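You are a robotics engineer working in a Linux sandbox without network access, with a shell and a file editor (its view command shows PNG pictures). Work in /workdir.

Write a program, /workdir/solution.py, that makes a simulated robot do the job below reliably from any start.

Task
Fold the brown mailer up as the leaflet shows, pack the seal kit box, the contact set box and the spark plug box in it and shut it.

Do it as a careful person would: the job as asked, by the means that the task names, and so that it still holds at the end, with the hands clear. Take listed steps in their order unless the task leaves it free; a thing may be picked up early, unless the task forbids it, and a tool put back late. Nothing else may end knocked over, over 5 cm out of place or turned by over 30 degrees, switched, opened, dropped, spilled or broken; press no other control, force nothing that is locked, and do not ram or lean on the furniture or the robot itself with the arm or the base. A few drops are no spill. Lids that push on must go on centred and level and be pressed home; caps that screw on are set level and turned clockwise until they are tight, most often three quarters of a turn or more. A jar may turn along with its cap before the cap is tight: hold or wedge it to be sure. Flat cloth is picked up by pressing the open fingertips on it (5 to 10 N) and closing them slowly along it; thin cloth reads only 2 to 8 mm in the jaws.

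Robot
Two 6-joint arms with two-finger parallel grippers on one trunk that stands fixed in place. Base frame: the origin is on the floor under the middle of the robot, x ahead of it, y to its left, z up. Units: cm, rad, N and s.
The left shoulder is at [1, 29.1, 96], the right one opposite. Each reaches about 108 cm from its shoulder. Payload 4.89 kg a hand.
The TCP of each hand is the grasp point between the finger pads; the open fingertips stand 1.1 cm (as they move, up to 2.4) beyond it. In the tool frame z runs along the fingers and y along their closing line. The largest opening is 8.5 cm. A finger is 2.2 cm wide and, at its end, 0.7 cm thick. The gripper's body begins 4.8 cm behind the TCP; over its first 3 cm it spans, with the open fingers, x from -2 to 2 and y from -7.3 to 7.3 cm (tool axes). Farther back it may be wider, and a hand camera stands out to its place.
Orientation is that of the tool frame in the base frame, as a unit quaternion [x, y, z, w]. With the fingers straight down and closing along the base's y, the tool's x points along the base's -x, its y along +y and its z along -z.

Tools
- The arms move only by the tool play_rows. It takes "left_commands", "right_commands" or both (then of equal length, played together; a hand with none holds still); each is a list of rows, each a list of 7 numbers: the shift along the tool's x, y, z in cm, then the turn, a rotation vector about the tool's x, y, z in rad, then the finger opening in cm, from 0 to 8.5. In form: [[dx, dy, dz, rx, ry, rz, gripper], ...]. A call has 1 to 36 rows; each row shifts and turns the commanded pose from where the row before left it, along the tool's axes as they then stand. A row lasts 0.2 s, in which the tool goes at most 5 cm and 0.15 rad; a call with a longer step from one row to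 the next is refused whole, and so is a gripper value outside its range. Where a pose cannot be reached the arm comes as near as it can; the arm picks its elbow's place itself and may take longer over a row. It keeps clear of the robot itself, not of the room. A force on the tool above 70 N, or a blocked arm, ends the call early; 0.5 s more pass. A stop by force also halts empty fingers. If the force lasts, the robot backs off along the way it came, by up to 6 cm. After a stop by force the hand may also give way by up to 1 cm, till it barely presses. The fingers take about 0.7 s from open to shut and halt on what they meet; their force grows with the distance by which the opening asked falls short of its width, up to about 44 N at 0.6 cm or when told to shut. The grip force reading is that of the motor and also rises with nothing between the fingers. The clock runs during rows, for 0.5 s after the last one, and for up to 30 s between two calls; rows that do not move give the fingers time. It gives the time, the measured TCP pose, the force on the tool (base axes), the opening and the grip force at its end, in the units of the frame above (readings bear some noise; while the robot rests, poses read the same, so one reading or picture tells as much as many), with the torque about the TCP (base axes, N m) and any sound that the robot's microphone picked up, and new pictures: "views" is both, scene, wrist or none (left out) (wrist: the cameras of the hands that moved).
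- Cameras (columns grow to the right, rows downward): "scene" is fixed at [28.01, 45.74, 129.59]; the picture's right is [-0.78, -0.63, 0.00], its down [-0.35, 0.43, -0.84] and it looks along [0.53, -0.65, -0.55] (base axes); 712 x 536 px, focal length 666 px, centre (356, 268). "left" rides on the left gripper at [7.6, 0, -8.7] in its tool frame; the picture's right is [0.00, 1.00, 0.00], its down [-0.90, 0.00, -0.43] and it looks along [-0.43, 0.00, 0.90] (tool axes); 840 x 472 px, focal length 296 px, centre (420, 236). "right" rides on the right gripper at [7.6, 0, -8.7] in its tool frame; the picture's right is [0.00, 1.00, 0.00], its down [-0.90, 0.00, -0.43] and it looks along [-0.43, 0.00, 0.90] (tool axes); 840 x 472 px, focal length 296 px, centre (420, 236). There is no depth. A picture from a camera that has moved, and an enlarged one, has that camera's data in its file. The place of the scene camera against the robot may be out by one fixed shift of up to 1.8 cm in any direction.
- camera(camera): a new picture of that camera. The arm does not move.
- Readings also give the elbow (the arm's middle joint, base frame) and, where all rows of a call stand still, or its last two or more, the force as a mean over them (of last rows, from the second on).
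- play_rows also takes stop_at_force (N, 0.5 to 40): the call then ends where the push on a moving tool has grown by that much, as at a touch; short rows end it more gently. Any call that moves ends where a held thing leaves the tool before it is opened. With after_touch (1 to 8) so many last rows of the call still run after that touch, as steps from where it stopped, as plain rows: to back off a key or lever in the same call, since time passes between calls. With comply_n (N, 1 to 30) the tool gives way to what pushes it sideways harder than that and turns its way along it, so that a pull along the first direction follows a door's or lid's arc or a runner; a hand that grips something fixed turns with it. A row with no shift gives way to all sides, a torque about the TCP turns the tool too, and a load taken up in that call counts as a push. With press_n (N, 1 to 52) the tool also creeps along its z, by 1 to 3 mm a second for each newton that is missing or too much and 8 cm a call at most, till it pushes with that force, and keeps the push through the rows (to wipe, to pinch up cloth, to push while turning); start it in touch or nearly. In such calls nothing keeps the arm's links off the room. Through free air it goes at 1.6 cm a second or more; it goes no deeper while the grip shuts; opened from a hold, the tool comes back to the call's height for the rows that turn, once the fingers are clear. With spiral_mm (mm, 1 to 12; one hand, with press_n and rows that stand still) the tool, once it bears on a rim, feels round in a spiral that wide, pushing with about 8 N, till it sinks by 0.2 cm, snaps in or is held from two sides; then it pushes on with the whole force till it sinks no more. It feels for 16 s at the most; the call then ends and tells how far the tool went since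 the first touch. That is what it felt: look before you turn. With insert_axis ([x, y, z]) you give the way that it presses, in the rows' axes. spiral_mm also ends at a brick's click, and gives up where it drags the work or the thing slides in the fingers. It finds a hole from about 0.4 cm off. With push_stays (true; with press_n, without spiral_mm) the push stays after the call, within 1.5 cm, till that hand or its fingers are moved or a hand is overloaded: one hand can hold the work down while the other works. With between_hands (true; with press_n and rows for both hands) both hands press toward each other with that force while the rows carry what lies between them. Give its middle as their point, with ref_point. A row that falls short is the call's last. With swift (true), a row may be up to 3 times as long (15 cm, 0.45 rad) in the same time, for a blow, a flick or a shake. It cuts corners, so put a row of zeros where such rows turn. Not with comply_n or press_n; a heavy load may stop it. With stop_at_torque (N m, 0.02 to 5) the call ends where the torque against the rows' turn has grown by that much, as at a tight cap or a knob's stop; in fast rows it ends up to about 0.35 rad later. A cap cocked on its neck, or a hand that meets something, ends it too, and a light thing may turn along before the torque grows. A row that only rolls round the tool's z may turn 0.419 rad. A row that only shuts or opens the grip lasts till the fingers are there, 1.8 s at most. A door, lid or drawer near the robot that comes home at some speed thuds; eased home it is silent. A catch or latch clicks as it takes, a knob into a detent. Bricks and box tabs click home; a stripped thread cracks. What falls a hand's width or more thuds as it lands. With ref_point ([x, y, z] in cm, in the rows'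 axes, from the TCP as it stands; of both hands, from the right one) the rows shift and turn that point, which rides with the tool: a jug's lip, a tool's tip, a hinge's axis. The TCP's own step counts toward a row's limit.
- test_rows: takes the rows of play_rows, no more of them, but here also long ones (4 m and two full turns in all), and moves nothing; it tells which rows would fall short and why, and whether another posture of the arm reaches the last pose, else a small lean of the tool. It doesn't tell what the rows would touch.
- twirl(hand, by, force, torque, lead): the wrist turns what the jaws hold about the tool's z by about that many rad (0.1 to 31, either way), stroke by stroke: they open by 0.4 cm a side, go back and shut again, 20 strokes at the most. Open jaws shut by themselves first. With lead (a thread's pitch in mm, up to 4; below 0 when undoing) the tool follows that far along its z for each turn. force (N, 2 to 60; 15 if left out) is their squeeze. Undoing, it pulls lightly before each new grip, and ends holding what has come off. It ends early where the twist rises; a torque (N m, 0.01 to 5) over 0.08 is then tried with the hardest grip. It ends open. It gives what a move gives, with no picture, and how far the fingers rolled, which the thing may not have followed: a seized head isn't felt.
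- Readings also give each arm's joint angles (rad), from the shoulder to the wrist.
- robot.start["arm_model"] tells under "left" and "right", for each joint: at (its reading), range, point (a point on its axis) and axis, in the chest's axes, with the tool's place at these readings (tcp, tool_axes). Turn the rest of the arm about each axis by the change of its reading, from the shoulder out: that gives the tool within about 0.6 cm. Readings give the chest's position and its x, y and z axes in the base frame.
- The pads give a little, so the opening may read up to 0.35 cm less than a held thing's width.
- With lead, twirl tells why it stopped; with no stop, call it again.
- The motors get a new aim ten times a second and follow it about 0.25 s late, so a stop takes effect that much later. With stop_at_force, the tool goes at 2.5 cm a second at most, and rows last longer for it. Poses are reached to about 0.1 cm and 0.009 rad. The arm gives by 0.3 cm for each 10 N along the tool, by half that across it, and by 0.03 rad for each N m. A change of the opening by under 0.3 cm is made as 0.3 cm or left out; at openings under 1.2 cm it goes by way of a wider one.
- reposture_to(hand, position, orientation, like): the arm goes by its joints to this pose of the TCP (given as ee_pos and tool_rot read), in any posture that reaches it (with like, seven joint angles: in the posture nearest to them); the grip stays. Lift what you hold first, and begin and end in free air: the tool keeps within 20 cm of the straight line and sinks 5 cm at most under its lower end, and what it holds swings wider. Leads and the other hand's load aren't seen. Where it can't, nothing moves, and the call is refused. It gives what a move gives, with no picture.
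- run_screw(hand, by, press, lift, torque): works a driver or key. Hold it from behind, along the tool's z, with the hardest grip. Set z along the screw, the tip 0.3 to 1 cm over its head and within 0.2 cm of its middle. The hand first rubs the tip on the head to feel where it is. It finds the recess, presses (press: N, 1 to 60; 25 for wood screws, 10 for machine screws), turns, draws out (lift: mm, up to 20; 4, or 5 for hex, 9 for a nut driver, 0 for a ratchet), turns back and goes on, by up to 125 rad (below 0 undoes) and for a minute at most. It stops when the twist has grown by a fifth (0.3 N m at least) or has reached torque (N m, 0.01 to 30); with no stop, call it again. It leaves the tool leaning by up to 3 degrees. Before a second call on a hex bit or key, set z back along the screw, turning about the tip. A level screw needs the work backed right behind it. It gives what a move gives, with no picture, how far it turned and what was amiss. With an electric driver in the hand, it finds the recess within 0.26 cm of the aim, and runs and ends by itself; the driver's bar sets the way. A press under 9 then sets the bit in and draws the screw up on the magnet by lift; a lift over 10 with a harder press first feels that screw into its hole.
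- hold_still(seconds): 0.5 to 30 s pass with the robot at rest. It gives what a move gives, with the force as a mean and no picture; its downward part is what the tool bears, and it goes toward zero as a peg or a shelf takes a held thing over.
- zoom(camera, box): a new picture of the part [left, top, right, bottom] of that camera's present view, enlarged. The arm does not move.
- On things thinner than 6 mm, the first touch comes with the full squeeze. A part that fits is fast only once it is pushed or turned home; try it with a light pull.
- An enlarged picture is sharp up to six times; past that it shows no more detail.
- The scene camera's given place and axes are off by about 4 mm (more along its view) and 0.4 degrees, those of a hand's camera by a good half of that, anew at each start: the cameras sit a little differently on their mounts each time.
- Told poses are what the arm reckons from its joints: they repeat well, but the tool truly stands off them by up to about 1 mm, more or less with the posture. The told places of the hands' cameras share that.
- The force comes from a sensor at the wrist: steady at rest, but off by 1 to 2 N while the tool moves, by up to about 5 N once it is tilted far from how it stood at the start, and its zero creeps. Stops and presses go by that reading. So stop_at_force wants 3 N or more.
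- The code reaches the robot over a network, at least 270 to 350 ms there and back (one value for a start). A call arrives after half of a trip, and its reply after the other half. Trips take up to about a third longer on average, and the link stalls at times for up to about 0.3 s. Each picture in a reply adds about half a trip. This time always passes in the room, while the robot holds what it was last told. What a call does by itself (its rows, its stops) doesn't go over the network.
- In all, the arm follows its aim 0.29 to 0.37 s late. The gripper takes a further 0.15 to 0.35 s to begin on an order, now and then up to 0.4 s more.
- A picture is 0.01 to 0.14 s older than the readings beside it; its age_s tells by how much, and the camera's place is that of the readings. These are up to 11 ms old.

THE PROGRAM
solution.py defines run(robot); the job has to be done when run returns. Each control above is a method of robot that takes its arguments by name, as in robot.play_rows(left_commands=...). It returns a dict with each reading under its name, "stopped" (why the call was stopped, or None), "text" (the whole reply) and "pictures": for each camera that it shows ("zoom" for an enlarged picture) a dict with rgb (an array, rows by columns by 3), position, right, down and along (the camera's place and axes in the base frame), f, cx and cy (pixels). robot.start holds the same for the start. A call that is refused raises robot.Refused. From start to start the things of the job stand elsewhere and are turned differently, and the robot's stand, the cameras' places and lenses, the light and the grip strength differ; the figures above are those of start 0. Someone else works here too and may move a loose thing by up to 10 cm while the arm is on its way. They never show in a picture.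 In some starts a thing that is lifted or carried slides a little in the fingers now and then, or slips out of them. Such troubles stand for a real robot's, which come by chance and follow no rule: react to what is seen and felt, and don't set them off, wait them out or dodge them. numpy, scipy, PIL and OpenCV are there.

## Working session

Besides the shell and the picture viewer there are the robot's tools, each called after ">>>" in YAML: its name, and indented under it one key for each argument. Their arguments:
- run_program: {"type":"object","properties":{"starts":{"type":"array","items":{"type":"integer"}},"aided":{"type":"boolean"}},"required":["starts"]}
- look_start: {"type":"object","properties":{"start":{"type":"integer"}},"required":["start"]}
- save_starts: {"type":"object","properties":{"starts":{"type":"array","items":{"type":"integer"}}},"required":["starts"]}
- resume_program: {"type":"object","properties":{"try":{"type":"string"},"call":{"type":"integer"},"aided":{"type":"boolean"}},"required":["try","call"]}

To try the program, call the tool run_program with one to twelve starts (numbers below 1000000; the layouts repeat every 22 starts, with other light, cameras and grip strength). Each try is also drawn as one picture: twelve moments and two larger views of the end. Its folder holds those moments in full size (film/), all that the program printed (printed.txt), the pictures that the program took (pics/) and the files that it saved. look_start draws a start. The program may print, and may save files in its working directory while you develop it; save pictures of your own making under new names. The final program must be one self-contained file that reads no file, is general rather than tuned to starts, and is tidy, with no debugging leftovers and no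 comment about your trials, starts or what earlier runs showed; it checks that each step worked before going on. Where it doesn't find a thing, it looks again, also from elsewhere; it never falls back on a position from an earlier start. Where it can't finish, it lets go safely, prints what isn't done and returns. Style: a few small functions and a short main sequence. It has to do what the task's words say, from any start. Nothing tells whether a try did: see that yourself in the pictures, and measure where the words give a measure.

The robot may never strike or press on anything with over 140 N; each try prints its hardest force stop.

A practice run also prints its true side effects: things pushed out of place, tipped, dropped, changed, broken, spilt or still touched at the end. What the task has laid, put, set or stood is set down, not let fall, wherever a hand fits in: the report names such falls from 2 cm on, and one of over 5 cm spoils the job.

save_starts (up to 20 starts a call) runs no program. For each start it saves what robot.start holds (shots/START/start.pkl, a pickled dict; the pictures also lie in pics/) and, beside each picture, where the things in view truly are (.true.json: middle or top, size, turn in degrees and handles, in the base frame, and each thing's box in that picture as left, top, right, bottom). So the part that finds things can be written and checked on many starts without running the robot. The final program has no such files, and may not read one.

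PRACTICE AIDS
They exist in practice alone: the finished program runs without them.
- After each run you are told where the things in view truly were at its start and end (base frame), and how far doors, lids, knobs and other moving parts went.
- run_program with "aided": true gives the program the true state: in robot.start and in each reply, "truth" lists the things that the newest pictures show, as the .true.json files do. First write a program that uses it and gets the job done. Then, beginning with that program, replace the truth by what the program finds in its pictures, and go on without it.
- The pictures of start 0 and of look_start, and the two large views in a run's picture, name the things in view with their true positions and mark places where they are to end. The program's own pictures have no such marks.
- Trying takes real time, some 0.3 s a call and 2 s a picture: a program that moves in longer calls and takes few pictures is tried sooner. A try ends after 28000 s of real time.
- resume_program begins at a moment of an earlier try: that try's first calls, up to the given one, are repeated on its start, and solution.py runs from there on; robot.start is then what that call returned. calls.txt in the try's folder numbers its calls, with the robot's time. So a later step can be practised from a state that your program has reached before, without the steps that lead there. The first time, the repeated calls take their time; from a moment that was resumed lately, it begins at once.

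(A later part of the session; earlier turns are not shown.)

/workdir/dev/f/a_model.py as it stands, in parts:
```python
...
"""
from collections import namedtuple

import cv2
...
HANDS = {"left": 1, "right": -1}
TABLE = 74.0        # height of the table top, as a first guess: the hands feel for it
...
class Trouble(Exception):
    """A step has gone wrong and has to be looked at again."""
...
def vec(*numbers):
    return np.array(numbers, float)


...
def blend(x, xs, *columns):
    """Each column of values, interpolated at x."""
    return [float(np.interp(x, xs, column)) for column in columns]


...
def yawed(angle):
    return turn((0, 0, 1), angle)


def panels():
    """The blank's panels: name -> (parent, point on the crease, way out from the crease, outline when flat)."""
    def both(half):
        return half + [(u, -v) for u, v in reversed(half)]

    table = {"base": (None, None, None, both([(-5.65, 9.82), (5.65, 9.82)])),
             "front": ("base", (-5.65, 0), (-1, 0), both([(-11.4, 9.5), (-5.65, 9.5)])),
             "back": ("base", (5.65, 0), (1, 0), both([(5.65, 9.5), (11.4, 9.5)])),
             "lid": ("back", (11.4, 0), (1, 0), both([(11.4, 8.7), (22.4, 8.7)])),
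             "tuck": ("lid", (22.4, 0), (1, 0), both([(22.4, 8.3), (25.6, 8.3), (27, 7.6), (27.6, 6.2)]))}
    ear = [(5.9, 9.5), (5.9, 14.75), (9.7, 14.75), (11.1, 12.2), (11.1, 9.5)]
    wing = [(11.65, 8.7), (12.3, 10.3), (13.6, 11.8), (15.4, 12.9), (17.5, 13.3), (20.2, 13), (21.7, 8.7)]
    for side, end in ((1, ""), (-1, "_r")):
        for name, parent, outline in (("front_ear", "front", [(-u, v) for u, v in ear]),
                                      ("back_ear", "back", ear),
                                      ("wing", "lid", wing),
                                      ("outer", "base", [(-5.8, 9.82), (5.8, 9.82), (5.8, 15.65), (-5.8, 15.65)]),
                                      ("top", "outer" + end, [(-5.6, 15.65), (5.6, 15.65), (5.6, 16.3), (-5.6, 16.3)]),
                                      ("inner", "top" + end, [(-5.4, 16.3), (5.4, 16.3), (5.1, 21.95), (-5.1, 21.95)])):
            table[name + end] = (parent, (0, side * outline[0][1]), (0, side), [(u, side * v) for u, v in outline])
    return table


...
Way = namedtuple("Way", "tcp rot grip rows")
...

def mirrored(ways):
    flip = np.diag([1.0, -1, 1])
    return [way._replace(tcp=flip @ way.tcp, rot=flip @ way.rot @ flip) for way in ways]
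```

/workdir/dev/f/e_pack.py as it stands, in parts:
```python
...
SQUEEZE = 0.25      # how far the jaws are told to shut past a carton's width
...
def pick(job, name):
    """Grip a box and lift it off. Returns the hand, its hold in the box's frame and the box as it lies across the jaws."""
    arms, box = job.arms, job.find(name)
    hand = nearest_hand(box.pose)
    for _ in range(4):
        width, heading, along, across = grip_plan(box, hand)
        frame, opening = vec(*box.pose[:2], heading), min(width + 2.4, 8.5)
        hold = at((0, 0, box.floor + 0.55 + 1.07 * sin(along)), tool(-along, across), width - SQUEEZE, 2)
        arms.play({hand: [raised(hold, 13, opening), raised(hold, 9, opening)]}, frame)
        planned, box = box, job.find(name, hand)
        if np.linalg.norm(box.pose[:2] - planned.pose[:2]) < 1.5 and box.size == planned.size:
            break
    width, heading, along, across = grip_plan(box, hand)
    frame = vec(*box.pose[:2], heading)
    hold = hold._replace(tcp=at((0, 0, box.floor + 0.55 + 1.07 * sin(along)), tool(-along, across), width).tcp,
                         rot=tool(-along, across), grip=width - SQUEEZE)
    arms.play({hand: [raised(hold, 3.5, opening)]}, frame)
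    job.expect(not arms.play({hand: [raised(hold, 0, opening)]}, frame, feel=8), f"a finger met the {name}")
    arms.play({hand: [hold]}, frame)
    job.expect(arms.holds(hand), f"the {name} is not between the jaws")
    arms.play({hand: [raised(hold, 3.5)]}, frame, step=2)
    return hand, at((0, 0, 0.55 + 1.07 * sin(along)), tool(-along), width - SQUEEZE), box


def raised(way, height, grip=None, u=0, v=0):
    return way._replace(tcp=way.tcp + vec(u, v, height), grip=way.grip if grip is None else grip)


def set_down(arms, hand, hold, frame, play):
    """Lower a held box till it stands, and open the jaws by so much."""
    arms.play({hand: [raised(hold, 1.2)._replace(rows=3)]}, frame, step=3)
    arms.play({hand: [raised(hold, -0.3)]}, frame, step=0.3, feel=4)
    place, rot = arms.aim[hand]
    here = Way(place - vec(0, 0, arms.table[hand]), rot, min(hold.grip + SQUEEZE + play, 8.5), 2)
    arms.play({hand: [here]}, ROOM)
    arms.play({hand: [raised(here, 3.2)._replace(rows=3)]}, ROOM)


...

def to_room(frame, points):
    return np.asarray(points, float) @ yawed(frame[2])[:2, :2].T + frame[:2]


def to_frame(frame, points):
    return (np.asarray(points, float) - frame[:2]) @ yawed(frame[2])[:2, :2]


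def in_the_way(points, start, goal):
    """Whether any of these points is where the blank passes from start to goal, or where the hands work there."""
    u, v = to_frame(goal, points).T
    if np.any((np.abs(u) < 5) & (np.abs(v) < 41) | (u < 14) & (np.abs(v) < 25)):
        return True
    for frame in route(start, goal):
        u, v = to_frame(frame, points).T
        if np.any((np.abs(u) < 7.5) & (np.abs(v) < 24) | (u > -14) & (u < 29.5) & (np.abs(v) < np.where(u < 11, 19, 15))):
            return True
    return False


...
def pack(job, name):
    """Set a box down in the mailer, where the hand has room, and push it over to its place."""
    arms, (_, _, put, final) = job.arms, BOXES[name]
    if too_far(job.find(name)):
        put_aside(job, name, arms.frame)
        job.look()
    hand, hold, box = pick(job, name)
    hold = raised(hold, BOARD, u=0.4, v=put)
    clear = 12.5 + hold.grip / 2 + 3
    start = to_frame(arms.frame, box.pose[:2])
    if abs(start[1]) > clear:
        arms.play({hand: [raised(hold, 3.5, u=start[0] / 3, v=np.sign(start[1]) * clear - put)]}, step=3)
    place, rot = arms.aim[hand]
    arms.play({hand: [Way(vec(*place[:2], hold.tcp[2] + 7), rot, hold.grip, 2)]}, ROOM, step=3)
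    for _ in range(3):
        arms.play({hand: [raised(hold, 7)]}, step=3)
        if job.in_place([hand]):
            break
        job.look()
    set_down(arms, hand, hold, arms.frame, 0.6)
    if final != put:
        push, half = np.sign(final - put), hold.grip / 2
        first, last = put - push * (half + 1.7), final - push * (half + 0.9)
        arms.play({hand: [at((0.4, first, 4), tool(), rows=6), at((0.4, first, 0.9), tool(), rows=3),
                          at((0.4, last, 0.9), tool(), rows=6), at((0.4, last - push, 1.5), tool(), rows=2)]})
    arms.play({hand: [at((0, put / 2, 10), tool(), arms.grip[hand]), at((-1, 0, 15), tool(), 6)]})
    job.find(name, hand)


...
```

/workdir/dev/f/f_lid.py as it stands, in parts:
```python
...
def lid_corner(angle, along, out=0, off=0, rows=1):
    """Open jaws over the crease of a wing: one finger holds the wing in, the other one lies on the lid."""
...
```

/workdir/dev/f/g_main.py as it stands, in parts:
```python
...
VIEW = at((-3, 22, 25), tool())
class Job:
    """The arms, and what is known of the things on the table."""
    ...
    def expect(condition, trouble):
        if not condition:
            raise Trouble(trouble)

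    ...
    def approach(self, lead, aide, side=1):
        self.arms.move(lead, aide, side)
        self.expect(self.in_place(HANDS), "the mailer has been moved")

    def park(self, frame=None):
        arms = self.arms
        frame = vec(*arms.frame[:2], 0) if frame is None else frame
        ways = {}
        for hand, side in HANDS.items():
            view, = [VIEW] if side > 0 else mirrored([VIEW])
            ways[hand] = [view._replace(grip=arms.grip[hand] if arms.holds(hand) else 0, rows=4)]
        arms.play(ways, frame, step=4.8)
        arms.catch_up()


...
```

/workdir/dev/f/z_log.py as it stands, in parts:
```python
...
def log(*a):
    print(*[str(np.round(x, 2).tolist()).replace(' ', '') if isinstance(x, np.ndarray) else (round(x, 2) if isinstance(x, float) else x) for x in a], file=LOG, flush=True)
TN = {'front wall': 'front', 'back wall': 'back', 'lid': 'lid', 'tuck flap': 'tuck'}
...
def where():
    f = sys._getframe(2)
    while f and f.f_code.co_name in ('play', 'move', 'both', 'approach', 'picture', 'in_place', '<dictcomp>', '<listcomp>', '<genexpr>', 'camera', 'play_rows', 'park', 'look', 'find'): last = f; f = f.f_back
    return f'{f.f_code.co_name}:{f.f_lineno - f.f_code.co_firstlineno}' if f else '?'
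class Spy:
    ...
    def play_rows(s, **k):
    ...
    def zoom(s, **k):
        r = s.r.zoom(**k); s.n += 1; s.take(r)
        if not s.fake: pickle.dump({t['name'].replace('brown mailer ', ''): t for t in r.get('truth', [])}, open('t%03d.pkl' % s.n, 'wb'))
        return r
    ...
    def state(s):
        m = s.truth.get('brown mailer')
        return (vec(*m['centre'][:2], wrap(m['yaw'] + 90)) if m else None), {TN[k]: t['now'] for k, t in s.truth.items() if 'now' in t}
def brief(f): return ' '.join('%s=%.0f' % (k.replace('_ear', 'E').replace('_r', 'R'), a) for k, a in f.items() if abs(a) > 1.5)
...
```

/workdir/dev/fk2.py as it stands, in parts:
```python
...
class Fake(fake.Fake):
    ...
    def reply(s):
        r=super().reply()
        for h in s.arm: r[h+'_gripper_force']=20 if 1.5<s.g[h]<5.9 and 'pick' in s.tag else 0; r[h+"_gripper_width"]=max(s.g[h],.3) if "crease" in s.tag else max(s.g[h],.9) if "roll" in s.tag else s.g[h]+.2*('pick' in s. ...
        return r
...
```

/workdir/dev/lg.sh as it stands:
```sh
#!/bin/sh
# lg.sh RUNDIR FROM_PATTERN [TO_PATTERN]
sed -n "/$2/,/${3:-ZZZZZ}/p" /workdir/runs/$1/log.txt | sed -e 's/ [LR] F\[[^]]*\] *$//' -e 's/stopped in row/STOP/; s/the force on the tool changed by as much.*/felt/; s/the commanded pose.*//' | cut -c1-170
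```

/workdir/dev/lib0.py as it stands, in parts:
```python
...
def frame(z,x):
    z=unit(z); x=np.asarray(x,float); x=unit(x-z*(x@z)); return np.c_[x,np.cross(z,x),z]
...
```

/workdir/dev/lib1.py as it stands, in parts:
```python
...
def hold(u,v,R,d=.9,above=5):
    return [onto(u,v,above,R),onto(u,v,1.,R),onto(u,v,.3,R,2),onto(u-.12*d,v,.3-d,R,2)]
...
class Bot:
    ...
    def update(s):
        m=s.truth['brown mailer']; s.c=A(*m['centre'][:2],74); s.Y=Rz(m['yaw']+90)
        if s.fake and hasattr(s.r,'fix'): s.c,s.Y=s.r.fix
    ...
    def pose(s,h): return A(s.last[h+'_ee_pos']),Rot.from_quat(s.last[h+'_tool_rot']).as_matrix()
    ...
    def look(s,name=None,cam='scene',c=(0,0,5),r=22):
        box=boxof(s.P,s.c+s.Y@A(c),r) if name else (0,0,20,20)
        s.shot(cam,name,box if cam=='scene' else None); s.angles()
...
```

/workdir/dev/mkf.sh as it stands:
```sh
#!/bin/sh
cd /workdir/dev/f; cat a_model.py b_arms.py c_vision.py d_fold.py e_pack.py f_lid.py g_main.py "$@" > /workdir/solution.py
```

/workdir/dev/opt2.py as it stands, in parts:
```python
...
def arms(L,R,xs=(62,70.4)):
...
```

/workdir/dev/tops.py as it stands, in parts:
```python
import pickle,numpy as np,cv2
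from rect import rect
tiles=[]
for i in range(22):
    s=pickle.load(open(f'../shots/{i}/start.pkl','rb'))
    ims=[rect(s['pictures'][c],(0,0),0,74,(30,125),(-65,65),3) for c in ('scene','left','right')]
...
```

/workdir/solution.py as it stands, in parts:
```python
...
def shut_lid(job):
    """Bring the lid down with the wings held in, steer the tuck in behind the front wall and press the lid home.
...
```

```bash
cd /workdir; dev/lg.sh 032_start16 "^2[0-9][0-9] " | head -5; sed -n 150,176p runs/032_start16/log.txt | cut -c1-200; echo; sed -n 205,228p runs/032_start20/log.txt | cut -c1-200; cat dev/opt2.py; cat dev/hand.py
```

```text
201 pick:16 t438 L F[0,0,0] R [21.1,-25.8,4.7] F[1,0,0] g6.97/0 
202 pick:17 t440 L F[0,1,0] R [21.0,-25.8,1.1] F[1,0,0] g6.97/0 
203 pick:18 t442 L F[0,1,0] R [21.0,-25.8,0.5] F[1,0,0] g4.50/5 
204 pick:20 t443 L F[0,0,0] R [21.0,-25.7,4.1] F[1,-1,-1] g4.50/5 
205 pack:11 t445 L F[0,0,0] R [7.4,-17.8,4.5] F[1,0,0] g4.50/5 
193 roll_side:27 t426 L [2.0,-0.0,11.4] F[2,0,-1] R F[1,1,-1] g2.64/0 
194 roll_side:28 t428 L F[2,0,-1] R [-8.0,-24.0,16.1] F[1,-1,-1] 
195 _look:1 t431 L [-2.6,22.0,25.1] F[0,-1,-1] R [-3.4,-22.0,25.1] F[1,-1,0] 
    [61.4,1.8,1.0] innerR=89 outer=90 top=80 inner=99 topR=90 frontE=90 outerR=90 frontER=90 | stale:
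199 pick:8 t436 L F[0,0,-1] R [21.0,-25.8,10.1] F[1,-1,0] g6.97/0 
    seal kit box [82.9,-23.5,-179.0]
201 pick:16 t438 L F[0,0,0] R [21.1,-25.8,4.7] F[1,0,0] g6.97/0 
202 pick:17 t440 L F[0,1,0] R [21.0,-25.8,1.1] F[1,0,0] g6.97/0 
203 pick:18 t442 L F[0,1,0] R [21.0,-25.8,0.5] F[1,0,0] g4.50/5 
204 pick:20 t443 L F[0,0,0] R [21.0,-25.7,4.1] F[1,-1,-1] g4.50/5 
205 pack:11 t445 L F[0,0,0] R [7.4,-17.8,4.5] F[1,0,0] g4.50/5 
206 pack:13 t447 L F[0,0,0] R [7.4,-17.7,7.9] F[1,0,-1] g4.50/5 
207 pack:15 t449 L F[0,0,0] R [0.4,-2.5,8.0] F[2,-1,0] g4.50/5 
209 _look:1 t452 L [-2.6,22.0,25.1] F[0,0,0] R [-3.3,-22.0,25.3] F[0,0,0] g4.50/6 
    [55.2,15.9,-13.0] outer=90 top=80 inner=100 frontE=90 backE=90 front=90 lid=-14 back=91 | stale:
213 pack:15 t456 L F[0,0,0] R [0.4,-2.4,8.0] F[1,0,0] g4.43/5 
215 set_down:2 t459 L F[0,0,0] R [0.4,-2.5,2.2] F[2,0,-1] g4.43/5 
216 set_down:3 t460 L F[0,0,0] R [0.5,-2.4,0.9] F[3,1,2] g4.43/5 
217 set_down:6 t462 L F[0,0,0] R [0.5,-2.4,0.8] F[1,0,0] g5.12/0 
218 set_down:7 t464 L F[0,0,-1] R [0.4,-2.4,4.0] F[1,0,0] g5.12/0 
219 pack:23 t466 L F[0,0,0] R [0.4,-1.7,3.8] F[1,0,0]  right hand out of reach, approached as far as the arm can: row 2 (row 2: the arm would meet the other arm; short by 0.6 cm and 0.0 rad)
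220 pack:25 t467 L F[0,0,0] R [0.4,-1.7,4.2] F[1,0,0]  right hand out of reach, approached as far as the arm can: row 1 (row 1: the arm would meet the other arm; short by 2.5 cm and 0.0 rad)
PRINT pack the seal kit box: the right hand fell short of its aim
221 let_go:7 t469 L [1.4,8.5,25.2] F[0,0,0] R [0.4,-1.7,4.2] F[1,0,0] 
222 let_go:11 t470 L [1.4,8.5,25.2] F[0,0,-1] R [0.4,-1.7,4.2] F[1,0,0]  right hand out of reach, approached as far as the arm can: row 1 (row 1: the arm would meet the other arm; short by 2.3 cm and 
PRINT Not done, from this step on: the right hand fell short of its aim
223 let_go:7 t471 L [1.4,8.5,25.2] F[0,0,0] R [0.4,-1.7,4.2] F[1,0,0] 

272 crease_flaps:19 t558 L [5.0,-0.1,16.7] F[2,2,4] R F[-1,1,3] g0.37/19 
273 crease_flaps:20 t563 L [7.6,10.3,11.7] F[1,1,0] g4.00/0 R F[1,1,3] g0.33/18 
274 crease_flaps:22 t565 L [7.5,10.1,11.7] F[-1,0,4] g0.33/18 R F[2,1,4] g0.33/18 
275 crease_flaps:23 t567 L F[0,0,3] g0.33/18 R [8.1,-6.9,13.5] F[1,1,3] g2.00/0 
276 crease_flaps:24 t570 L F[0,0,4] g0.33/18 R [7.5,-10.1,11.6] F[1,1,2] g2.00/0 
277 crease_flaps:25 t571 L F[-1,1,4] g0.33/18 R [7.5,-10.1,11.6] F[1,0,3] g0.33/18 
278 crease_flaps:27 t578 L [6.5,9.8,12.1] F[0,1,8] g0.30/18 R [6.4,-9.7,11.9] F[2,-1,2] g0.33/18 
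279 crease_flaps:28 t580 L [6.5,9.8,12.1] F[1,1,1] g2.48/0 R [6.4,-9.7,11.9] F[1,1,2] g2.48/0 
280 crease_flaps:29 t582 L [4.1,13.9,18.3] F[1,1,1] g2.48/0 R [4.0,-13.9,18.2] F[1,1,1] g2.48/0 
281 _look:1 t586 L [-3.4,21.9,25.1] F[1,0,0] R [-2.7,-22.0,24.9] F[0,0,0] 
    [63.0,4.2,-1.0] tuck=55 frontE=90 wingR=44 inner=99 top=80 outer=90 wing=44 frontER=90 topR=92 innerR=87 outerR=90 | stale:
285 shut_lid:19 t591 L [7.2,17.1,14.0] F[0,1,0] g3.00/0 R [7.2,-17.1,13.9] F[0,1,3] g3.00/0 
288 shut_lid:20 t594 L [7.0,11.6,13.2] F[1,1,0] g3.00/0 R [6.9,-11.6,13.2] F[1,1,4] g3.00/0 
289 shut_lid:21 t596 L [6.9,8.3,13.2] F[1,3,-1] g3.03/1 R [6.9,-8.2,13.2] F[1,-2,3] g3.00/0 
290 shut_lid:22 t600 L [0.5,8.7,8.1] F[2,0,3] g3.03/1 R [0.4,-8.7,8.1] F[2,1,4] g3.03/1 
291 shut_lid:24 t605 L [-2.3,-0.0,14.6] F[0,0,1] g3.59/0 R F[2,0,4] g3.03/1 
292 shut_lid:26 t607 L [-4.3,0.0,11.8] F[0,0,2] g3.59/0 R F[2,0,3] g3.00/0 
293 shut_lid:27 t613 L F[-1,0,2] g3.59/0 R [6.6,-0.0,3.7] F[3,1,2] 
294 shut_lid:28 t617 L [-3.2,-0.1,8.4] F[-2,-1,5] g3.81/6 R F[3,1,3] 
295 shut_lid:30 t619 L [-4.5,-0.0,8.1] F[0,0,1] g3.51/0 R F[1,0,2] stopped in row 4 (left hand): the held thing left the tool; the commanded pose is now the measured one
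PRINT Not done, from this step on: stopped in row 4 (left hand): the held thing left the tool; the commanded pose is now the measured one
296 let_go:7 t621 L [-4.5,-0.0,8.3] F[0,0,1] g5.00/0 R [6.5,-0.0,3.7] F[1,1,2] 
297 let_go:11 t623 L [-5.8,0.0,24.0] F[0,1,0] g5.00/0 R [8.9,-5.0,24.2] F[0,1,2] 
import os,sys,pickle
os.makedirs('/tmp/fk',exist_ok=True); os.chdir('/tmp/fk'); sys.path.insert(0,'/workdir/dev')
from fake import polydist,Arm,rv,Rot
from hand import parts
from scipy.spatial import cKDTree
exec(open('/workdir/dev/f/a_model.py').read())
A=np.array
AM=pickle.load(open('/workdir/shots/45/start.pkl','rb'))['arm_model']
def clear(wp,states,skip=('tip','pad'),only=None):
    p,R,g=wp[:3]; best=(9,)
    for nm,X in parts(g).items():
        X=X[::2]@R.T+p
        if nm not in skip: best=min(best,(X[:,2].min()+.3,nm,'table'))
        for st in states:
            for k in PANELS:
                if nm in skip and k not in (only or ()): continue
                Q,t=panel_pose(k,st); Z=(X-t)@Q; Z=Z[np.abs(Z[:,2])<4]
                if len(Z): best=min(best,(polydist(Z,PANELS[k][3]).min(),nm,k))
    return best
def solve(wp,h,x):
    a=Arm(AM[h]); p0,R0=a.fk(a.q)[:2]; p,R=A([x,0,74])+wp[0],wp[1]; w=Rot.from_matrix(R0.T@R).as_rotvec()
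    for f in np.linspace(.2,1,5): a.q,e=a.ik(p0+(p-p0)*f,R0@rv(w*f))
    return a,e
def arms(L,R,xs=(62,70.4)):
    best=(9,)
    for x in xs:
        (a,e),(b,e2)=solve(L,'left',x),solve(R,'right',x)
        if max(e,e2)>.05 or min(a.q[2],b.q[2])<.35: return (-9,'reach')
        P,Q=a.balls(a.q,L[2]),b.balls(b.q,R[2]); P=P[P[:,4]<5]; Q2=Q; 
        d=np.linalg.norm(P[:,None,:3]-Q[None,:,:3],axis=2)-P[:,None,3]-Q[None,:,3]
        best=min(best,(d.min()-2,'arms'))
    return best
def search(f,lo,hi,n=250,seed=0):
    rng=np.random.default_rng(seed); lo,hi=A(lo),A(hi); R=[]
    for i in range(n):
        x=rng.uniform(lo,hi) if i<n//2 else np.clip(max(R,key=lambda r:r[0][0])[1]+rng.normal(size=len(lo))*(hi-lo)*.1,lo,hi)
        R.append((f(x),x))
    for s,x in sorted(R,key=lambda r:-r[0][0])[:3]: print(round(s[0],2),s[1:],x.round(1))
def cloud(wp): return np.concatenate([X[::3] for X in parts(wp[2]).values()])@wp[1].T+wp[0]
def gap(a,b): return (cKDTree(cloud(a)).query(cloud(b))[0].min()-1,'hands')
import numpy as np
A=np.array
def boxpts(x,y,z,s=.5):
    g=[np.linspace(a,b,max(2,int(np.ceil(abs(b-a)/s))+1)) for a,b in (x,y,z)]
    P=np.stack(np.meshgrid(*g,indexing='ij'),-1)
    m=np.ones(P.shape[:3],bool); m[1:-1,1:-1,1:-1]=False
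    return P[m]
def cyl(r,z,s=.8):
    a=np.linspace(0,2*np.pi,int(2*np.pi*r/s),endpoint=False)
    return A([(r*np.cos(t),r*np.sin(t),k) for t in a for k in np.linspace(*z,int(abs(z[1]-z[0])/s)+2)])
def tiplen(g): return np.interp(g,[0,2,4.5,6.5,8.5],[2.36,2.39,2.16,1.75,1.08])
_c={}
def parts(g):
    g=round(g*4)/4
    if g in _c: return _c[g]
    t=tiplen(g); h=g/2; f=g/8.5
    both=lambda P: np.r_[P,P*[1,-1,1]]
    def slab(st,s=.5):
        out=[]
        for a,b in zip(st,st[1:]):
            for k in np.linspace(0,1,int(abs(a[0]-b[0])/s)+2):
                z,y0,y1,x=A(a)+(A(b)-A(a))*k; out.append(boxpts((-x,x),(y0,y1),(z,z)))
        return both(np.concatenate(out))
    d={'tip':slab([(t,h,h+.42,1.07),(t-.4,h,h+.7,1.07),(t-1.5,h,h+.9,1.07)]),
       'pad':slab([(t-1.5,h,h+.9,1.07),(t-3.75,h,h+1.4,1.07)]),
       'link':slab([(t-3.75,h,h+1.5,1.35),(t-4.3,h,h+2.2,1.9),(t-5.0,h*.9,h+3.1,1.9),(t-5.8,h*.8,h+3.5-.5*f,1.9),(-6.5+.6*f,0,6.3+f,1.9),(-8,0,6.3+.7*f,1.9)]),
       'body':np.r_[boxpts((-3.1,3.1),(-4.2,4.2),(-7,-9)),cyl(4.1,(-9,-19))],
       'wrist':cyl(4.6,(-19,-29)),
       'cam':np.r_[boxpts((7.2,10.4),(-1.4,1.4),(-8.2,-11.6)),boxpts((4,8),(-.7,.7),(-10.3,-11.7))],
       'box':boxpts((-5.4,-3.5),(-2,2),(-9,-12.5))}
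    _c[g]=d; return d
```

```bash
cd /workdir/dev/f; cat > b_arms.py <<'EOF'
# ---------------------------------------------------------------- the arms

ROOM = vec(0, 0, 0)


def between(start, ways, step, swing):
    """One waypoint for each row, on the way from start through these waypoints."""
    stations = [start]
    for way in ways:
        place, rot = stations[-1][:2]
        shift, twist = way.tcp - place, Rotation.from_matrix(rot.T @ way.rot).as_rotvec()
        count = int(max(way.rows, np.ceil(max(np.linalg.norm(shift) / step, np.linalg.norm(twist) / swing) - 1e-6)))
        stations += [Way(place + shift * part, rot @ Rotation.from_rotvec(twist * part).as_matrix(), way.grip, 1)
                     for part in np.arange(1, count + 1) / count]
    return stations[1:]


def row(start, end):
    twist = Rotation.from_matrix(start.rot.T @ end.rot).as_rotvec()
    return [float(x) for x in (*(start.rot.T @ (end.tcp - start.tcp)), *twist, end.grip)]


class Arms:
    """Plays waypoints on both arms. A frame is (x, y, yaw) on the table; the default one is the mailer's."""

    def __init__(self, robot):
        self.robot, self.reply = robot, robot.start
        self.frame = vec(0, 0, 0)
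        self.table = {hand: TABLE for hand in HANDS}
        self.aim = {hand: Way(*self.reading(hand), float(np.clip(self.width(hand), 0, 8.5)), 1) for hand in HANDS}
        self.clicks, self.carrier = 0, None

    def reading(self, hand):
        return vec(*self.reply[hand + "_ee_pos"]), Rotation.from_quat(self.reply[hand + "_tool_rot"]).as_matrix()

    def width(self, hand):
        return self.reply[hand + "_gripper_width"]

    def holds(self, hand):
        return self.width(hand) > max(1.5, self.aim[hand].grip + 0.05) and self.reply[hand + "_gripper_force"] > 1.5

    def here(self, hand):
        """The hand's aim, as a waypoint in the frame ROOM."""
        return raised(self.aim[hand], -self.table[hand])

    def catch_up(self):
        """Where a free hand rests away from its aim, as after a stop, take its reading as the aim."""
        for hand, aim in self.aim.items():
            place, rot = self.reading(hand)
            moved = np.linalg.norm(place - aim.tcp) > 0.13
            turned = Rotation.from_matrix(aim.rot.T @ rot).magnitude() > 0.015
            self.aim[hand] = aim._replace(tcp=place if moved else aim.tcp, rot=rot if turned else aim.rot)

    def send(self, paths, feel):
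        call = {"stop_at_force": feel} if feel else {}
        for hand, path in paths.items():
            call[hand + "_commands"] = [row(start, end) for start, end in zip([self.aim[hand]] + path, path)]
        self.reply = self.robot.play_rows(views="none", **call)
        self.aim.update({hand: path[-1] for hand, path in paths.items()})
        self.clicks += sum(line.count("click") for line in self.reply["text"].splitlines() if "heard" in line)
        return self.reply["stopped"]

    def follow(self, ways, step, swing, feel):
        """Play {hand: waypoints in the robot's base frame}. With feel (N), tell whether the hand met something."""
        paths = {hand: between(self.aim[hand], path, step, swing) for hand, path in ways.items()}
        count = max(len(path) for path in paths.values())
        paths = {hand: path + path[-1:] * (count - len(path)) for hand, path in paths.items()}
        for first in range(0, count, 36):
            stopped = self.send({hand: path[first:first + 36] for hand, path in paths.items()}, feel)
            if not stopped:
                continue
            rest = {hand: [aim] for hand, aim in self.aim.items()}
            self.catch_up()
            if feel and "force" in stopped:
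                return True
            if self.carrier or "left the tool" not in stopped:
                raise Trouble(stopped)
            # Card that bore on the open jaws has come free. That is no mishap, but it has halted both hands.
            done = first + int((re.findall(r"row (\d+)", stopped) or [1])[0])
            rest.update({hand: path[min(done, count - 1):] for hand, path in paths.items()})
            return self.follow(rest, step * 1.01, swing * 1.01, feel)
        for hand in paths:
            if np.linalg.norm(self.reading(hand)[0] - self.aim[hand].tcp) > 2.5:
                self.aim[hand] = Way(*self.reading(hand), self.aim[hand].grip, 1)
                raise Trouble(f"the {hand} hand fell short of its aim")
        return False

    def play(self, ways, frame=None, step=4.0, swing=0.14, feel=None):
        """Play {hand: waypoints in the frame}, at most step cm and swing rad a row."""
        x, y, yaw = self.frame if frame is None else frame
        axes = yawed(yaw)
        return self.follow({hand: [way._replace(tcp=vec(x, y, self.table[hand]) + axes @ way.tcp, rot=axes @ way.rot)
                                   for way in path] for hand, path in ways.items() if path}, step, swing, feel)

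    def move(self, lead=(), aide=(), side=1, **options):
        """Waypoints for the left hand (lead) and the right one (aide); on side -1, their mirror image."""
        ways = {"left": lead, "right": aide} if side > 0 else {"left": mirrored(aide), "right": mirrored(lead)}
        return self.play(ways, **options)

    def both(self, ways, **options):
        return self.move(ways, mirrored(ways), **options)

    def let_go(self):
        """Set down what is carried, ease any grip and draw both hands back along their fingers and up."""
        carrier, self.carrier = self.carrier, None
        with suppress(Trouble):
            if carrier and self.holds(carrier):
                here = self.here(carrier)
                self.play({carrier: [raised(here, 2.5 - here.tcp[2])]}, ROOM, step=0.4, feel=4)
        ways = {hand: self.here(hand)._replace(grip=min(self.width(hand) + 1.5, 8.5) * (self.width(hand) > 0.2), rows=2)
                for hand in HANDS}
        with suppress(Trouble):
            self.play({hand: [way] for hand, way in ways.items()}, ROOM)
        for hand, way in ways.items():
            back = way.tcp - way.rot[:, 2] * np.clip(22 - way.tcp[2], 0, 9)
            ways[hand] = [way._replace(tcp=back, rows=4), way._replace(tcp=vec(*back[:2], max(back[2], 26)))]
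        with suppress(Trouble):
            self.play(ways, ROOM)


EOF
python3 - <<'EOF'
import re
p='a_model.py'; s=open(p).read()
s=s.replace("from collections import namedtuple\n","import re\nfrom collections import namedtuple\nfrom contextlib import suppress\n")
s=s.replace('''def mirrored(ways):''','''def raised(way, height, grip=None, u=0, v=0):
    return way._replace(tcp=way.tcp + vec(u, v, height), grip=way.grip if grip is None else grip)


def mirrored(ways):''')
s=s.replace('''def panels():''','''def to_room(frame, points):
    """Points on the table, given in a frame (x, y, yaw), in the robot's base frame."""
    return np.asarray(points, float) @ yawed(frame[2])[:2, :2].T + frame[:2]


def to_frame(frame, points):
    return (np.asarray(points, float) - frame[:2]) @ yawed(frame[2])[:2, :2]


def panels():''')
open(p,'w').write(s)
p='e_pack.py'; s=open(p).read()
s=s.replace('''def raised(way, height, grip=None, u=0, v=0):
    return way._replace(tcp=way.tcp + vec(u, v, height), grip=way.grip if grip is None else grip)


''','')
s=s.replace('''def to_room(frame, points):
    return np.asarray(points, float) @ yawed(frame[2])[:2, :2].T + frame[:2]


def to_frame(frame, points):
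    return (np.asarray(points, float) - frame[:2]) @ yawed(frame[2])[:2, :2]


''','')
s=s.replace('''    job.expect(arms.holds(hand), f"the {name} is not between the jaws")
''','''    job.expect(arms.holds(hand), f"the {name} is not between the jaws")
    arms.carrier = hand
''')
s=s.replace('''    place, rot = arms.aim[hand]
    here = Way(place - vec(0, 0, arms.table[hand]), rot, min(hold.grip + SQUEEZE + play, 8.5), 2)
''','''    arms.carrier, here = None, arms.here(hand)._replace(grip=min(hold.grip + SQUEEZE + play, 8.5), rows=2)
''')
s=s.replace('''    if np.any((np.abs(u) < 5) & (np.abs(v) < 41) | (u < 14) & (np.abs(v) < 25)):
        return True
''','''    from_lid = np.hypot(u - 8, np.maximum(np.abs(v) - 13.3, 0))
    if np.any((np.abs(u) < 5) & (np.abs(v) < 41) | (u < 14) & (np.abs(v) < 25) | (from_lid < 11)):
        return True
''')
old=s[s.index("    clear = 12.5 + hold.grip / 2 + 3"):s.index("    set_down(arms, hand, hold, arms.frame, 0.6)")]
new='''    u, v = to_frame(arms.frame, box.pose[:2])
    lane = np.copysign(23, v)       # the way round the lid and its wings; the box is carried low as far as it can be
    stops = [(u, v), (u, lane) if u > 0 and abs(v) < 23 else (u, v), (min(u, 12), lane), (0.4, lane), (0.4, lane * 0.7)]
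    arms.play({hand: [raised(hold, 3.2, u=u - 0.4, v=v - put) for u, v in stops] + [raised(hold, 7, v=lane * 0.7 - put)]}, step=3)
    for _ in range(3):
        arms.move([raised(hold, 7)] if hand == "left" else [VIEW], mirrored([VIEW]) if hand == "left" else [raised(hold, 7)], step=3)
        if job.in_place(HANDS):
            break
'''
s=s.replace(old,new)
s=s.replace("arms.grip[hand]","arms.aim[hand].grip")
open(p,'w').write(s)
p='g_main.py'; s=open(p).read()
s=s.replace("            ways[hand] = [view._replace(grip=arms.grip[hand] if arms.holds(hand) else 0, rows=4)]\n","            ways[hand] = [view._replace(rows=4)]\n")
open(p,'w').write(s)
EOF
grep -n "\.force(\|arms.grip\|self.grip" *.py; cd ..
cat > f/z_res.py <<'EOF'


def _run(robot):
    job = Job(robot); a = job.arms
    a.frame = vec(63.0, 4.2, -1.0); job.edge = 46
    job.folds.update(lid=-14)
    robot.zoom(camera='scene', box=[0, 0, 20, 20])
    f, folds = robot.state(); a.frame = f; job.folds.update(folds); log(f, brief(folds))
    shut_lid(job); job.look()
EOF
./mkf.sh z_log.py z_truth.py z_res.py; python3 -c "import ast;ast.parse(open('/workdir/solution.py').read())"; grep -n "^28[0-9] " ../runs/032_start20/calls.txt | cut -c1-100; grep -n "table" ../runs/032_start20/log.txt | head -12
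```

```text
280:280 582.3 s play_rows
281:281 585.5 s play_rows
282:282 585.9 s camera
283:283 586.4 s camera
284:284 586.9 s zoom
285:285 591.2 s play_rows
286:286 591.6 s camera
287:287 592.1 s camera
288:288 593.7 s play_rows
289:289 596.1 s play_rows
3:5 feel_table:4 t6 L [12.1,-6.7,10.0] F[0,0,0] R [-10.1,6.6,10.1] F[0,0,1] 
4:6 feel_table:6 t7 L [6.1,-3.1,2.5] F[0,0,0] R F[0,0,0] 
5:7 feel_table:7 t10 L [6.2,-3.1,0.4] F[0,0,1] R F[0,0,0] stopped in row 11 (left hand): the force on the tool changed by as much as was asked; the commanded pose now l
6:8 feel_table:9 t12 L [12.2,-6.7,10.0] F[0,0,-1] R F[0,0,0] 
7:9 feel_table:6 t14 L F[0,0,0] R [-4.1,3.1,2.5] F[0,1,0] 
8:10 feel_table:7 t17 L F[-1,0,0] R [-4.1,3.1,0.3] F[1,0,1] stopped in row 11 (right hand): the force on the tool changed by as much as was asked; the commanded pose now 
9:11 feel_table:9 t19 L F[0,0,0] R [-10.2,6.7,10.0] F[1,0,0] 
```

>>> resume_program:
  try: "032_start20"
  call: 284
  aided: true

```text
start 20: the program ran to its end; ended at 630 s after 18 calls; force stops 0; side effects: none; picture: runs/033_start20/film.png
truly, at the start (base frame, cm): brown mailer middle [76.6, 0.0, 74.1], turned 31.0 degrees; seal kit box middle [68.6, -25.4, 74.9], turned -113.0 degrees; brown mailer inside top [76.4, 0.4, 74.3], turned 31.0 degrees; contact set box middle [80.6, -21.9, 74.9], turned -91.0 degrees; spark plug box middle [76.5, 40.3, 75.1], turned 89.0 degrees; brown mailer tuck flap middle [63.7, 21.4, 74.1], turned to -0.0 degrees (shut 90.0, open 0.0); brown mailer left front ear middle [70.8, -13.4, 74.1], turned to -0.0 degrees (shut 90.0, open 0.0); brown mailer right lid wing middle [77.0, 20.2, 74.1], turned to 0.0 degrees (shut 90.0, open 0.0); brown mailer lid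 middle [67.8, 14.5, 74.1], turned to -0.0 degrees (shut 90.0, open 0.0); brown mailer left inner wall middle [60.3, -9.9, 74.1], turned to 0.0 degrees (shut 90.0, open 0.0); brown mailer left wall top middle [63.0, -8.3, 74.1], turned to 0.0 degrees (shut 90.0, open 0.0); brown mailer left outer wall middle [65.7, -6.6, 74.1], turned to -0.0 degrees (shut 90.0, open 0.0); brown mailer left lid wing middle [58.5, 9.0, 74.1], turned to 0.0 degrees (shut 90.0, open 0.0); brown mailer back wall middle [72.2, 7.4, 74.1], turned to -0.0 degrees (shut 90.0, open 0.0); brown mailer right back ear middle [82.5, 13.5, 74.1], turned to 0.0 degrees (shut 90.0, open 0.0); brown mailer front wall middle [81.1, -7.2, 74.1], turned to 0.0 degrees (shut 90.0, open 0.0)
truly, at the end (base frame, cm): brown mailer middle [61.7, 7.3, 74.1], turned -96.0 degrees; seal kit box middle [61.9, 1.6, 75.2], turned 172.0 degrees; brown mailer inside top [62.1, 7.3, 74.3], turned -96.0 degrees; contact set box middle [63.1, 12.8, 75.2], turned 177.0 degrees; spark plug box middle [62.6, 7.4, 75.4], turned 175.0 degrees; brown mailer left lid wing middle [66.3, 16.4, 85.5], turned to 70.1 degrees (shut 90.0, open 0.0); brown mailer right lid wing middle [65.0, -3.3, 85.5], turned to 43.4 degrees (shut 90.0, open 0.0); brown mailer tuck flap middle [64.9, 7.0, 91.0], turned to 87.7 degrees (shut 90.0, open 0.0); brown mailer left wall top middle [62.7, 16.8, 80.0], turned to 79.9 degrees (shut 90.0, open 0.0); brown mailer left front ear middle [59.5, 17.1, 76.9], turned to 89.5 degrees (shut 90.0, open 0.0); brown mailer left outer wall middle [62.7, 17.2, 77.1], turned to 89.6 degrees (shut 90.0, open 0.0); brown mailer left inner wall middle [62.6, 16.4, 77.2], turned to 99.3 degrees (shut 90.0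, open 0.0); brown mailer lid middle [67.4, 6.8, 85.4], turned to 0.5 degrees (shut 90.0, open 0.0); brown mailer right wall top middle [60.8, -2.1, 79.9], turned to 93.8 degrees (shut 90.0, open 0.0); brown mailer left back ear middle [65.8, 16.5, 76.9], turned to 89.5 degrees (shut 90.0, open 0.0); brown mailer right outer wall middle [60.8, -2.5, 77.1], turned to 89.5 degrees (shut 90.0, open 0.0)
truly, parts that move: brown mailer tuck flap turns from 90 (shut) to 0 (open) degrees: -0 at the start, -0 to 154.1 on the way, 87.7 at the end; brown mailer left front ear turns from 90 (shut) to 0 (open) degrees: -0 at the start, -72.9 to 172 on the way, 89.5 at the end; brown mailer right lid wing turns from 90 (shut) to 0 (open) degrees: 0 at the start, -1.4 to 67.8 on the way, 43.4 at the end; brown mailer lid turns from 90 (shut) to 0 (open) degrees: -0 at the start, -43.2 to 27.4 on the way, 0.5 at the end; brown mailer left inner wall turns from 90 (shut) to 0 (open) degrees: 0 at the start, 0 to 110.7 on the way, 99.3 at the end; brown mailer left wall top turns from 90 (shut) to 0 (open) degrees: 0 at the start, 0 to 79.9 on the way, 79.9 at the end; brown mailer left outer wall turns from 90 (shut) to 0 (open) degrees: -0 at the start, -0 to 90.6 on the way, 89.6 at the end; brown mailer left lid wing turns from 90 (shut) to 0 (open) degrees: 0 at the start, -4.3 to 127.3 on the way, 70.1 at the end
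```

```bash
cd /workdir; cat runs/033_start20/log.txt | cut -c1-200; ls runs/033_start20/film
```

```text
[63.0,4.2,-1.0] wingR=44 wing=44 topR=92 top=80 tuck=55 outerR=90 frontER=90 outer=90 frontE=90 innerR=87 inner=99
2 send:4 t592 L [6.8,17.2,13.9] F[1,1,0] g3.00/0 R [6.8,-17.1,14.0] F[1,1,4] g3.00/0 
5 send:4 t594 L [6.7,11.7,13.1] F[1,1,-1] g3.00/0 R [6.7,-11.6,13.3] F[0,1,3] g3.00/0 
6 send:4 t596 L [6.8,8.3,13.2] F[0,3,-1] g3.03/1 R [6.7,-8.2,13.3] F[1,-3,3] g3.00/0 
7 send:4 t601 L [0.6,8.7,8.3] F[6,0,7] g3.18/5 R [0.5,-8.6,8.1] F[2,1,3] g3.00/0 
8 send:4 t602 L [0.9,12.5,9.0] F[1,1,1] g2.96/0 R F[2,1,3] g3.00/0 stopped in row 3 (left hand): the held thing left the tool; the commanded pose is now the measured one
9 send:4 t608 L [-2.2,-0.0,15.0] F[-2,0,10] g2.66/1 R [0.5,-8.6,8.1] F[2,0,2] g3.00/0 
10 send:4 t610 L [-4.3,-0.0,11.8] F[-1,0,4] g3.59/0 R F[2,1,2] g3.00/0 
11 send:4 t615 L F[-2,1,3] g3.55/0 R [6.6,0.1,3.8] F[1,1,2] 
12 send:4 t619 L [-3.2,0.0,8.1] F[-1,0,3] g3.55/0 R F[0,0,2] 
13 send:4 t622 L [-5.3,0.0,5.9] F[-2,1,3] g3.55/0 R F[1,0,1] 
14 send:4 t626 L [-6.1,20.0,16.0] F[0,0,0] R [10.0,-18.0,14.0] F[0,0,0] 
15 send:4 t628 L [-3.5,22.0,25.0] F[-1,0,0] R [-2.6,-22.1,24.9] F[0,0,0] 
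    [61.7,7.3,-6.0] wingR=43 wing=70 topR=94 top=80 tuck=88 outerR=90 outer=90 frontE=90 inner=99 backE=90 | stale:
00_0s.png
01_25s.png
02_59s.png
03_83s.png
04_106s.png
05_138s.png
06_197s.png
07_250s.png
08_319s.png
09_396s.png
10_515s.png
11_630s.png
```

View /workdir/runs/033_start20/film.png

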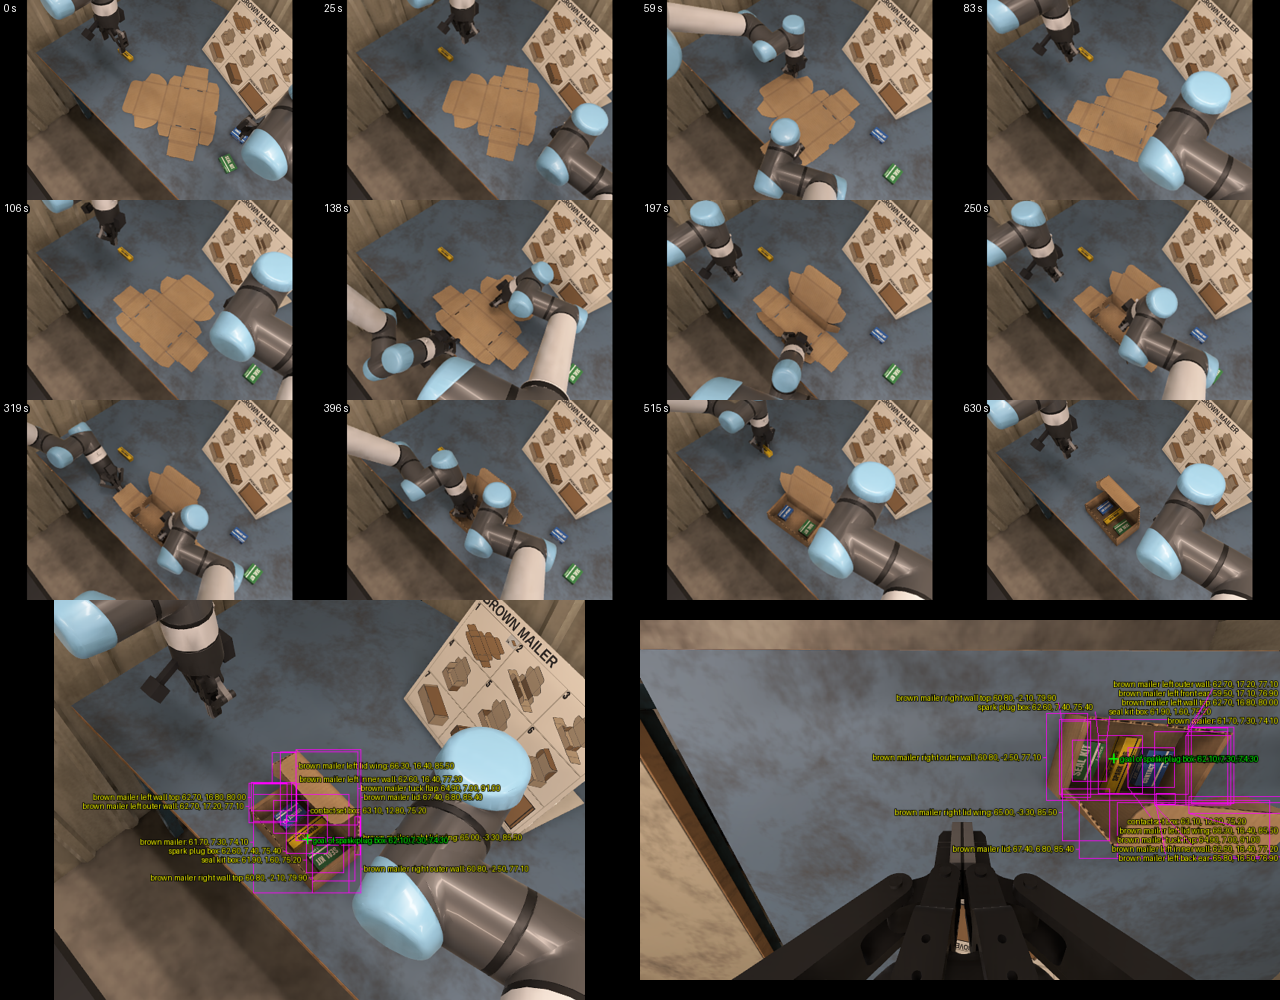

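```bash
cd /workdir/dev; cat > f/z_res.py <<'EOF'


SHOTS = []
def snap(job, tag='', box=(215, 190, 455, 450)):
    r = job.robot; r.fresh = set()
    P = r.zoom(camera='scene', box=list(box))['pictures']['zoom']; f, folds = r.state()
    log('  ', tag, f, brief({k: a for k, a in folds.items() if k in [TN.get(n) for n in r.fresh] and k[:3] in ('lid', 'win', 'tuc', 'bac', 'fro') and 'ear' not in k}))
    SHOTS.append(cv2.putText(cv2.resize(P['rgb'][..., ::-1].copy(), (400, 430)), str(tag), (5, 25), 0, .8, (0, 255, 255), 2))
    S = SHOTS + [SHOTS[0] * 0] * (-len(SHOTS) % 4)
    cv2.imwrite('snaps.png', np.vstack([np.hstack(S[i:i + 4]) for i in range(0, len(S), 4)]))
def _run(robot):
    job = Job(robot); arms = job.arms
    arms.frame = vec(63.0, 4.2, -1.0); job.edge = 46; start = -14
    snap(job, 'start')
    job.approach([lid_corner(start, 9, 9)], mirrored([lid_corner(start, 9, 9)]))
    arms.both([lid_corner(start, 8.3, 3.5)]); snap(job, 'near')
    arms.both([lid_corner(start, 8.3)], step=0.5); snap(job, 'in')
    for a in np.linspace(start, 58, 8)[1:6]:
        arms.both([lid_corner(a, *blend(a, [-16, 25, 58], [8.3, 6.9, 6.6]))], step=1, swing=0.1); snap(job, round(a))
EOF
sed -i "s/'park', 'look', 'find')/'park', 'look', 'find', 'send', 'follow')/" f/z_log.py
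./mkf.sh z_log.py z_truth.py z_res.py
```

```text
(no output)
```

>>> resume_program:
  try: "032_start20"
  call: 284
  aided: true

```text
start 20: the program ran to its end; ended at 607 s after 18 calls; force stops 0; side effects: pk box lid is still touched; pk box right dust is still touched; pk box left dust is still touched; picture: runs/034_start20/film.png
truly, at the start (base frame, cm): brown mailer middle [76.6, 0.0, 74.1], turned 31.0 degrees; seal kit box middle [68.6, -25.4, 74.9], turned -113.0 degrees; brown mailer inside top [76.4, 0.4, 74.3], turned 31.0 degrees; contact set box middle [80.6, -21.9, 74.9], turned -91.0 degrees; spark plug box middle [76.5, 40.3, 75.1], turned 89.0 degrees; brown mailer tuck flap middle [63.7, 21.4, 74.1], turned to -0.0 degrees (shut 90.0, open 0.0); brown mailer left front ear middle [70.8, -13.4, 74.1], turned to -0.0 degrees (shut 90.0, open 0.0); brown mailer right lid wing middle [77.0, 20.2, 74.1], turned to 0.0 degrees (shut 90.0, open 0.0); brown mailer lid middle [67.8, 14.5, 74.1], turned to -0.0 degrees (shut 90.0, open 0.0); brown mailer left inner wall middle [60.3, -9.9, 74.1], turned to 0.0 degrees (shut 90.0, open 0.0); brown mailer left wall top middle [63.0, -8.3, 74.1], turned to 0.0 degrees (shut 90.0, open 0.0); brown mailer left outer wall middle [65.7, -6.6, 74.1], turned to -0.0 degrees (shut 90.0, open 0.0); brown mailer left lid wing middle [58.5, 9.0, 74.1], turned to 0.0 degrees (shut 90.0, open 0.0); brown mailer back wall middle [72.2, 7.4, 74.1], turned to -0.0 degrees (shut 90.0, open 0.0); brown mailer right back ear middle [82.5, 13.5, 74.1], turned to 0.0 degrees (shut 90.0, open 0.0); brown mailer front wall middle [81.1, -7.2, 74.1], turned to 0.0 degrees (shut 90.0, open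 0.0)
truly, at the end (base frame, cm): brown mailer middle [62.3, 5.7, 74.2], turned -92.0 degrees; seal kit box middle [62.2, 0.2, 75.2], turned 176.0 degrees; contact set box middle [62.7, 11.3, 75.2], turned 180.0 degrees; spark plug box middle [62.4, 6.0, 75.4], turned 179.0 degrees; brown mailer left lid wing middle [63.9, 13.2, 84.1], turned to 123.2 degrees (shut 90.0, open 0.0); brown mailer right lid wing middle [63.1, -3.8, 84.0], turned to 67.2 degrees (shut 90.0, open 0.0); brown mailer left wall top middle [62.6, 15.3, 80.0], turned to 79.9 degrees (shut 90.0, open 0.0); brown mailer right wall top middle [61.9, -3.8, 79.9], turned to 95.3 degrees (shut 90.0, open 0.0); brown mailer left inner wall middle [62.6, 14.9, 77.2], turned to 99.3 degrees (shut 90.0, open 0.0); brown mailer left outer wall middle [62.6, 15.6, 77.1], turned to 89.6 degrees (shut 90.0, open 0.0); brown mailer lid middle [65.2, 5.6, 84.8], turned to 26.3 degrees (shut 90.0, open 0.0); brown mailer right outer wall middle [61.9, -4.1, 77.1], turned to 89.5 degrees (shut 90.0, open 0.0); brown mailer right inner wall middle [62.0, -3.4, 77.0], turned to 85.1 degrees (shut 90.0, open 0.0); brown mailer right front ear middle [58.8, -3.7, 76.9], turned to 89.5 degrees (shut 90.0, open 0.0); brown mailer tuck flap middle [60.1, 5.8, 90.0], turned to 55.1 degrees (shut 90.0, open 0.0); brown mailer back wall middle [67.8, 5.6, 77.1], turned to 91.3 degrees (shut 90.0, open 0.0)
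truly, parts that move: brown mailer tuck flap turns from 90 (shut) to 0 (open) degrees: -0 at the start, -0 to 55.2 on the way, 55.1 at the end; brown mailer left front ear turns from 90 (shut) to 0 (open) degrees: -0 at the start, -0 to -0 on the way, -0 at the end; brown mailer right lid wing turns from 90 (shut) to 0 (open) degrees: 0 at the start, 0 to 68.4 on the way, 67.2 at the end; brown mailer lid turns from 90 (shut) to 0 (open) degrees: -0 at the start, -17.6 to 26.3 on the way, 26.3 at the end; brown mailer left inner wall turns from 90 (shut) to 0 (open) degrees: 0 at the start, 0 to 99.3 on the way, 99.3 at the end; brown mailer left wall top turns from 90 (shut) to 0 (open) degrees: 0 at the start, 0 to 79.9 on the way, 79.9 at the end; brown mailer left outer wall turns from 90 (shut) to 0 (open) degrees: -0 at the start, -0 to 89.6 on the way, 89.6 at the end; brown mailer left lid wing turns from 90 (shut) to 0 (open) degrees: 0 at the start, 0 to 126.2 on the way, 123.2 at the end
```

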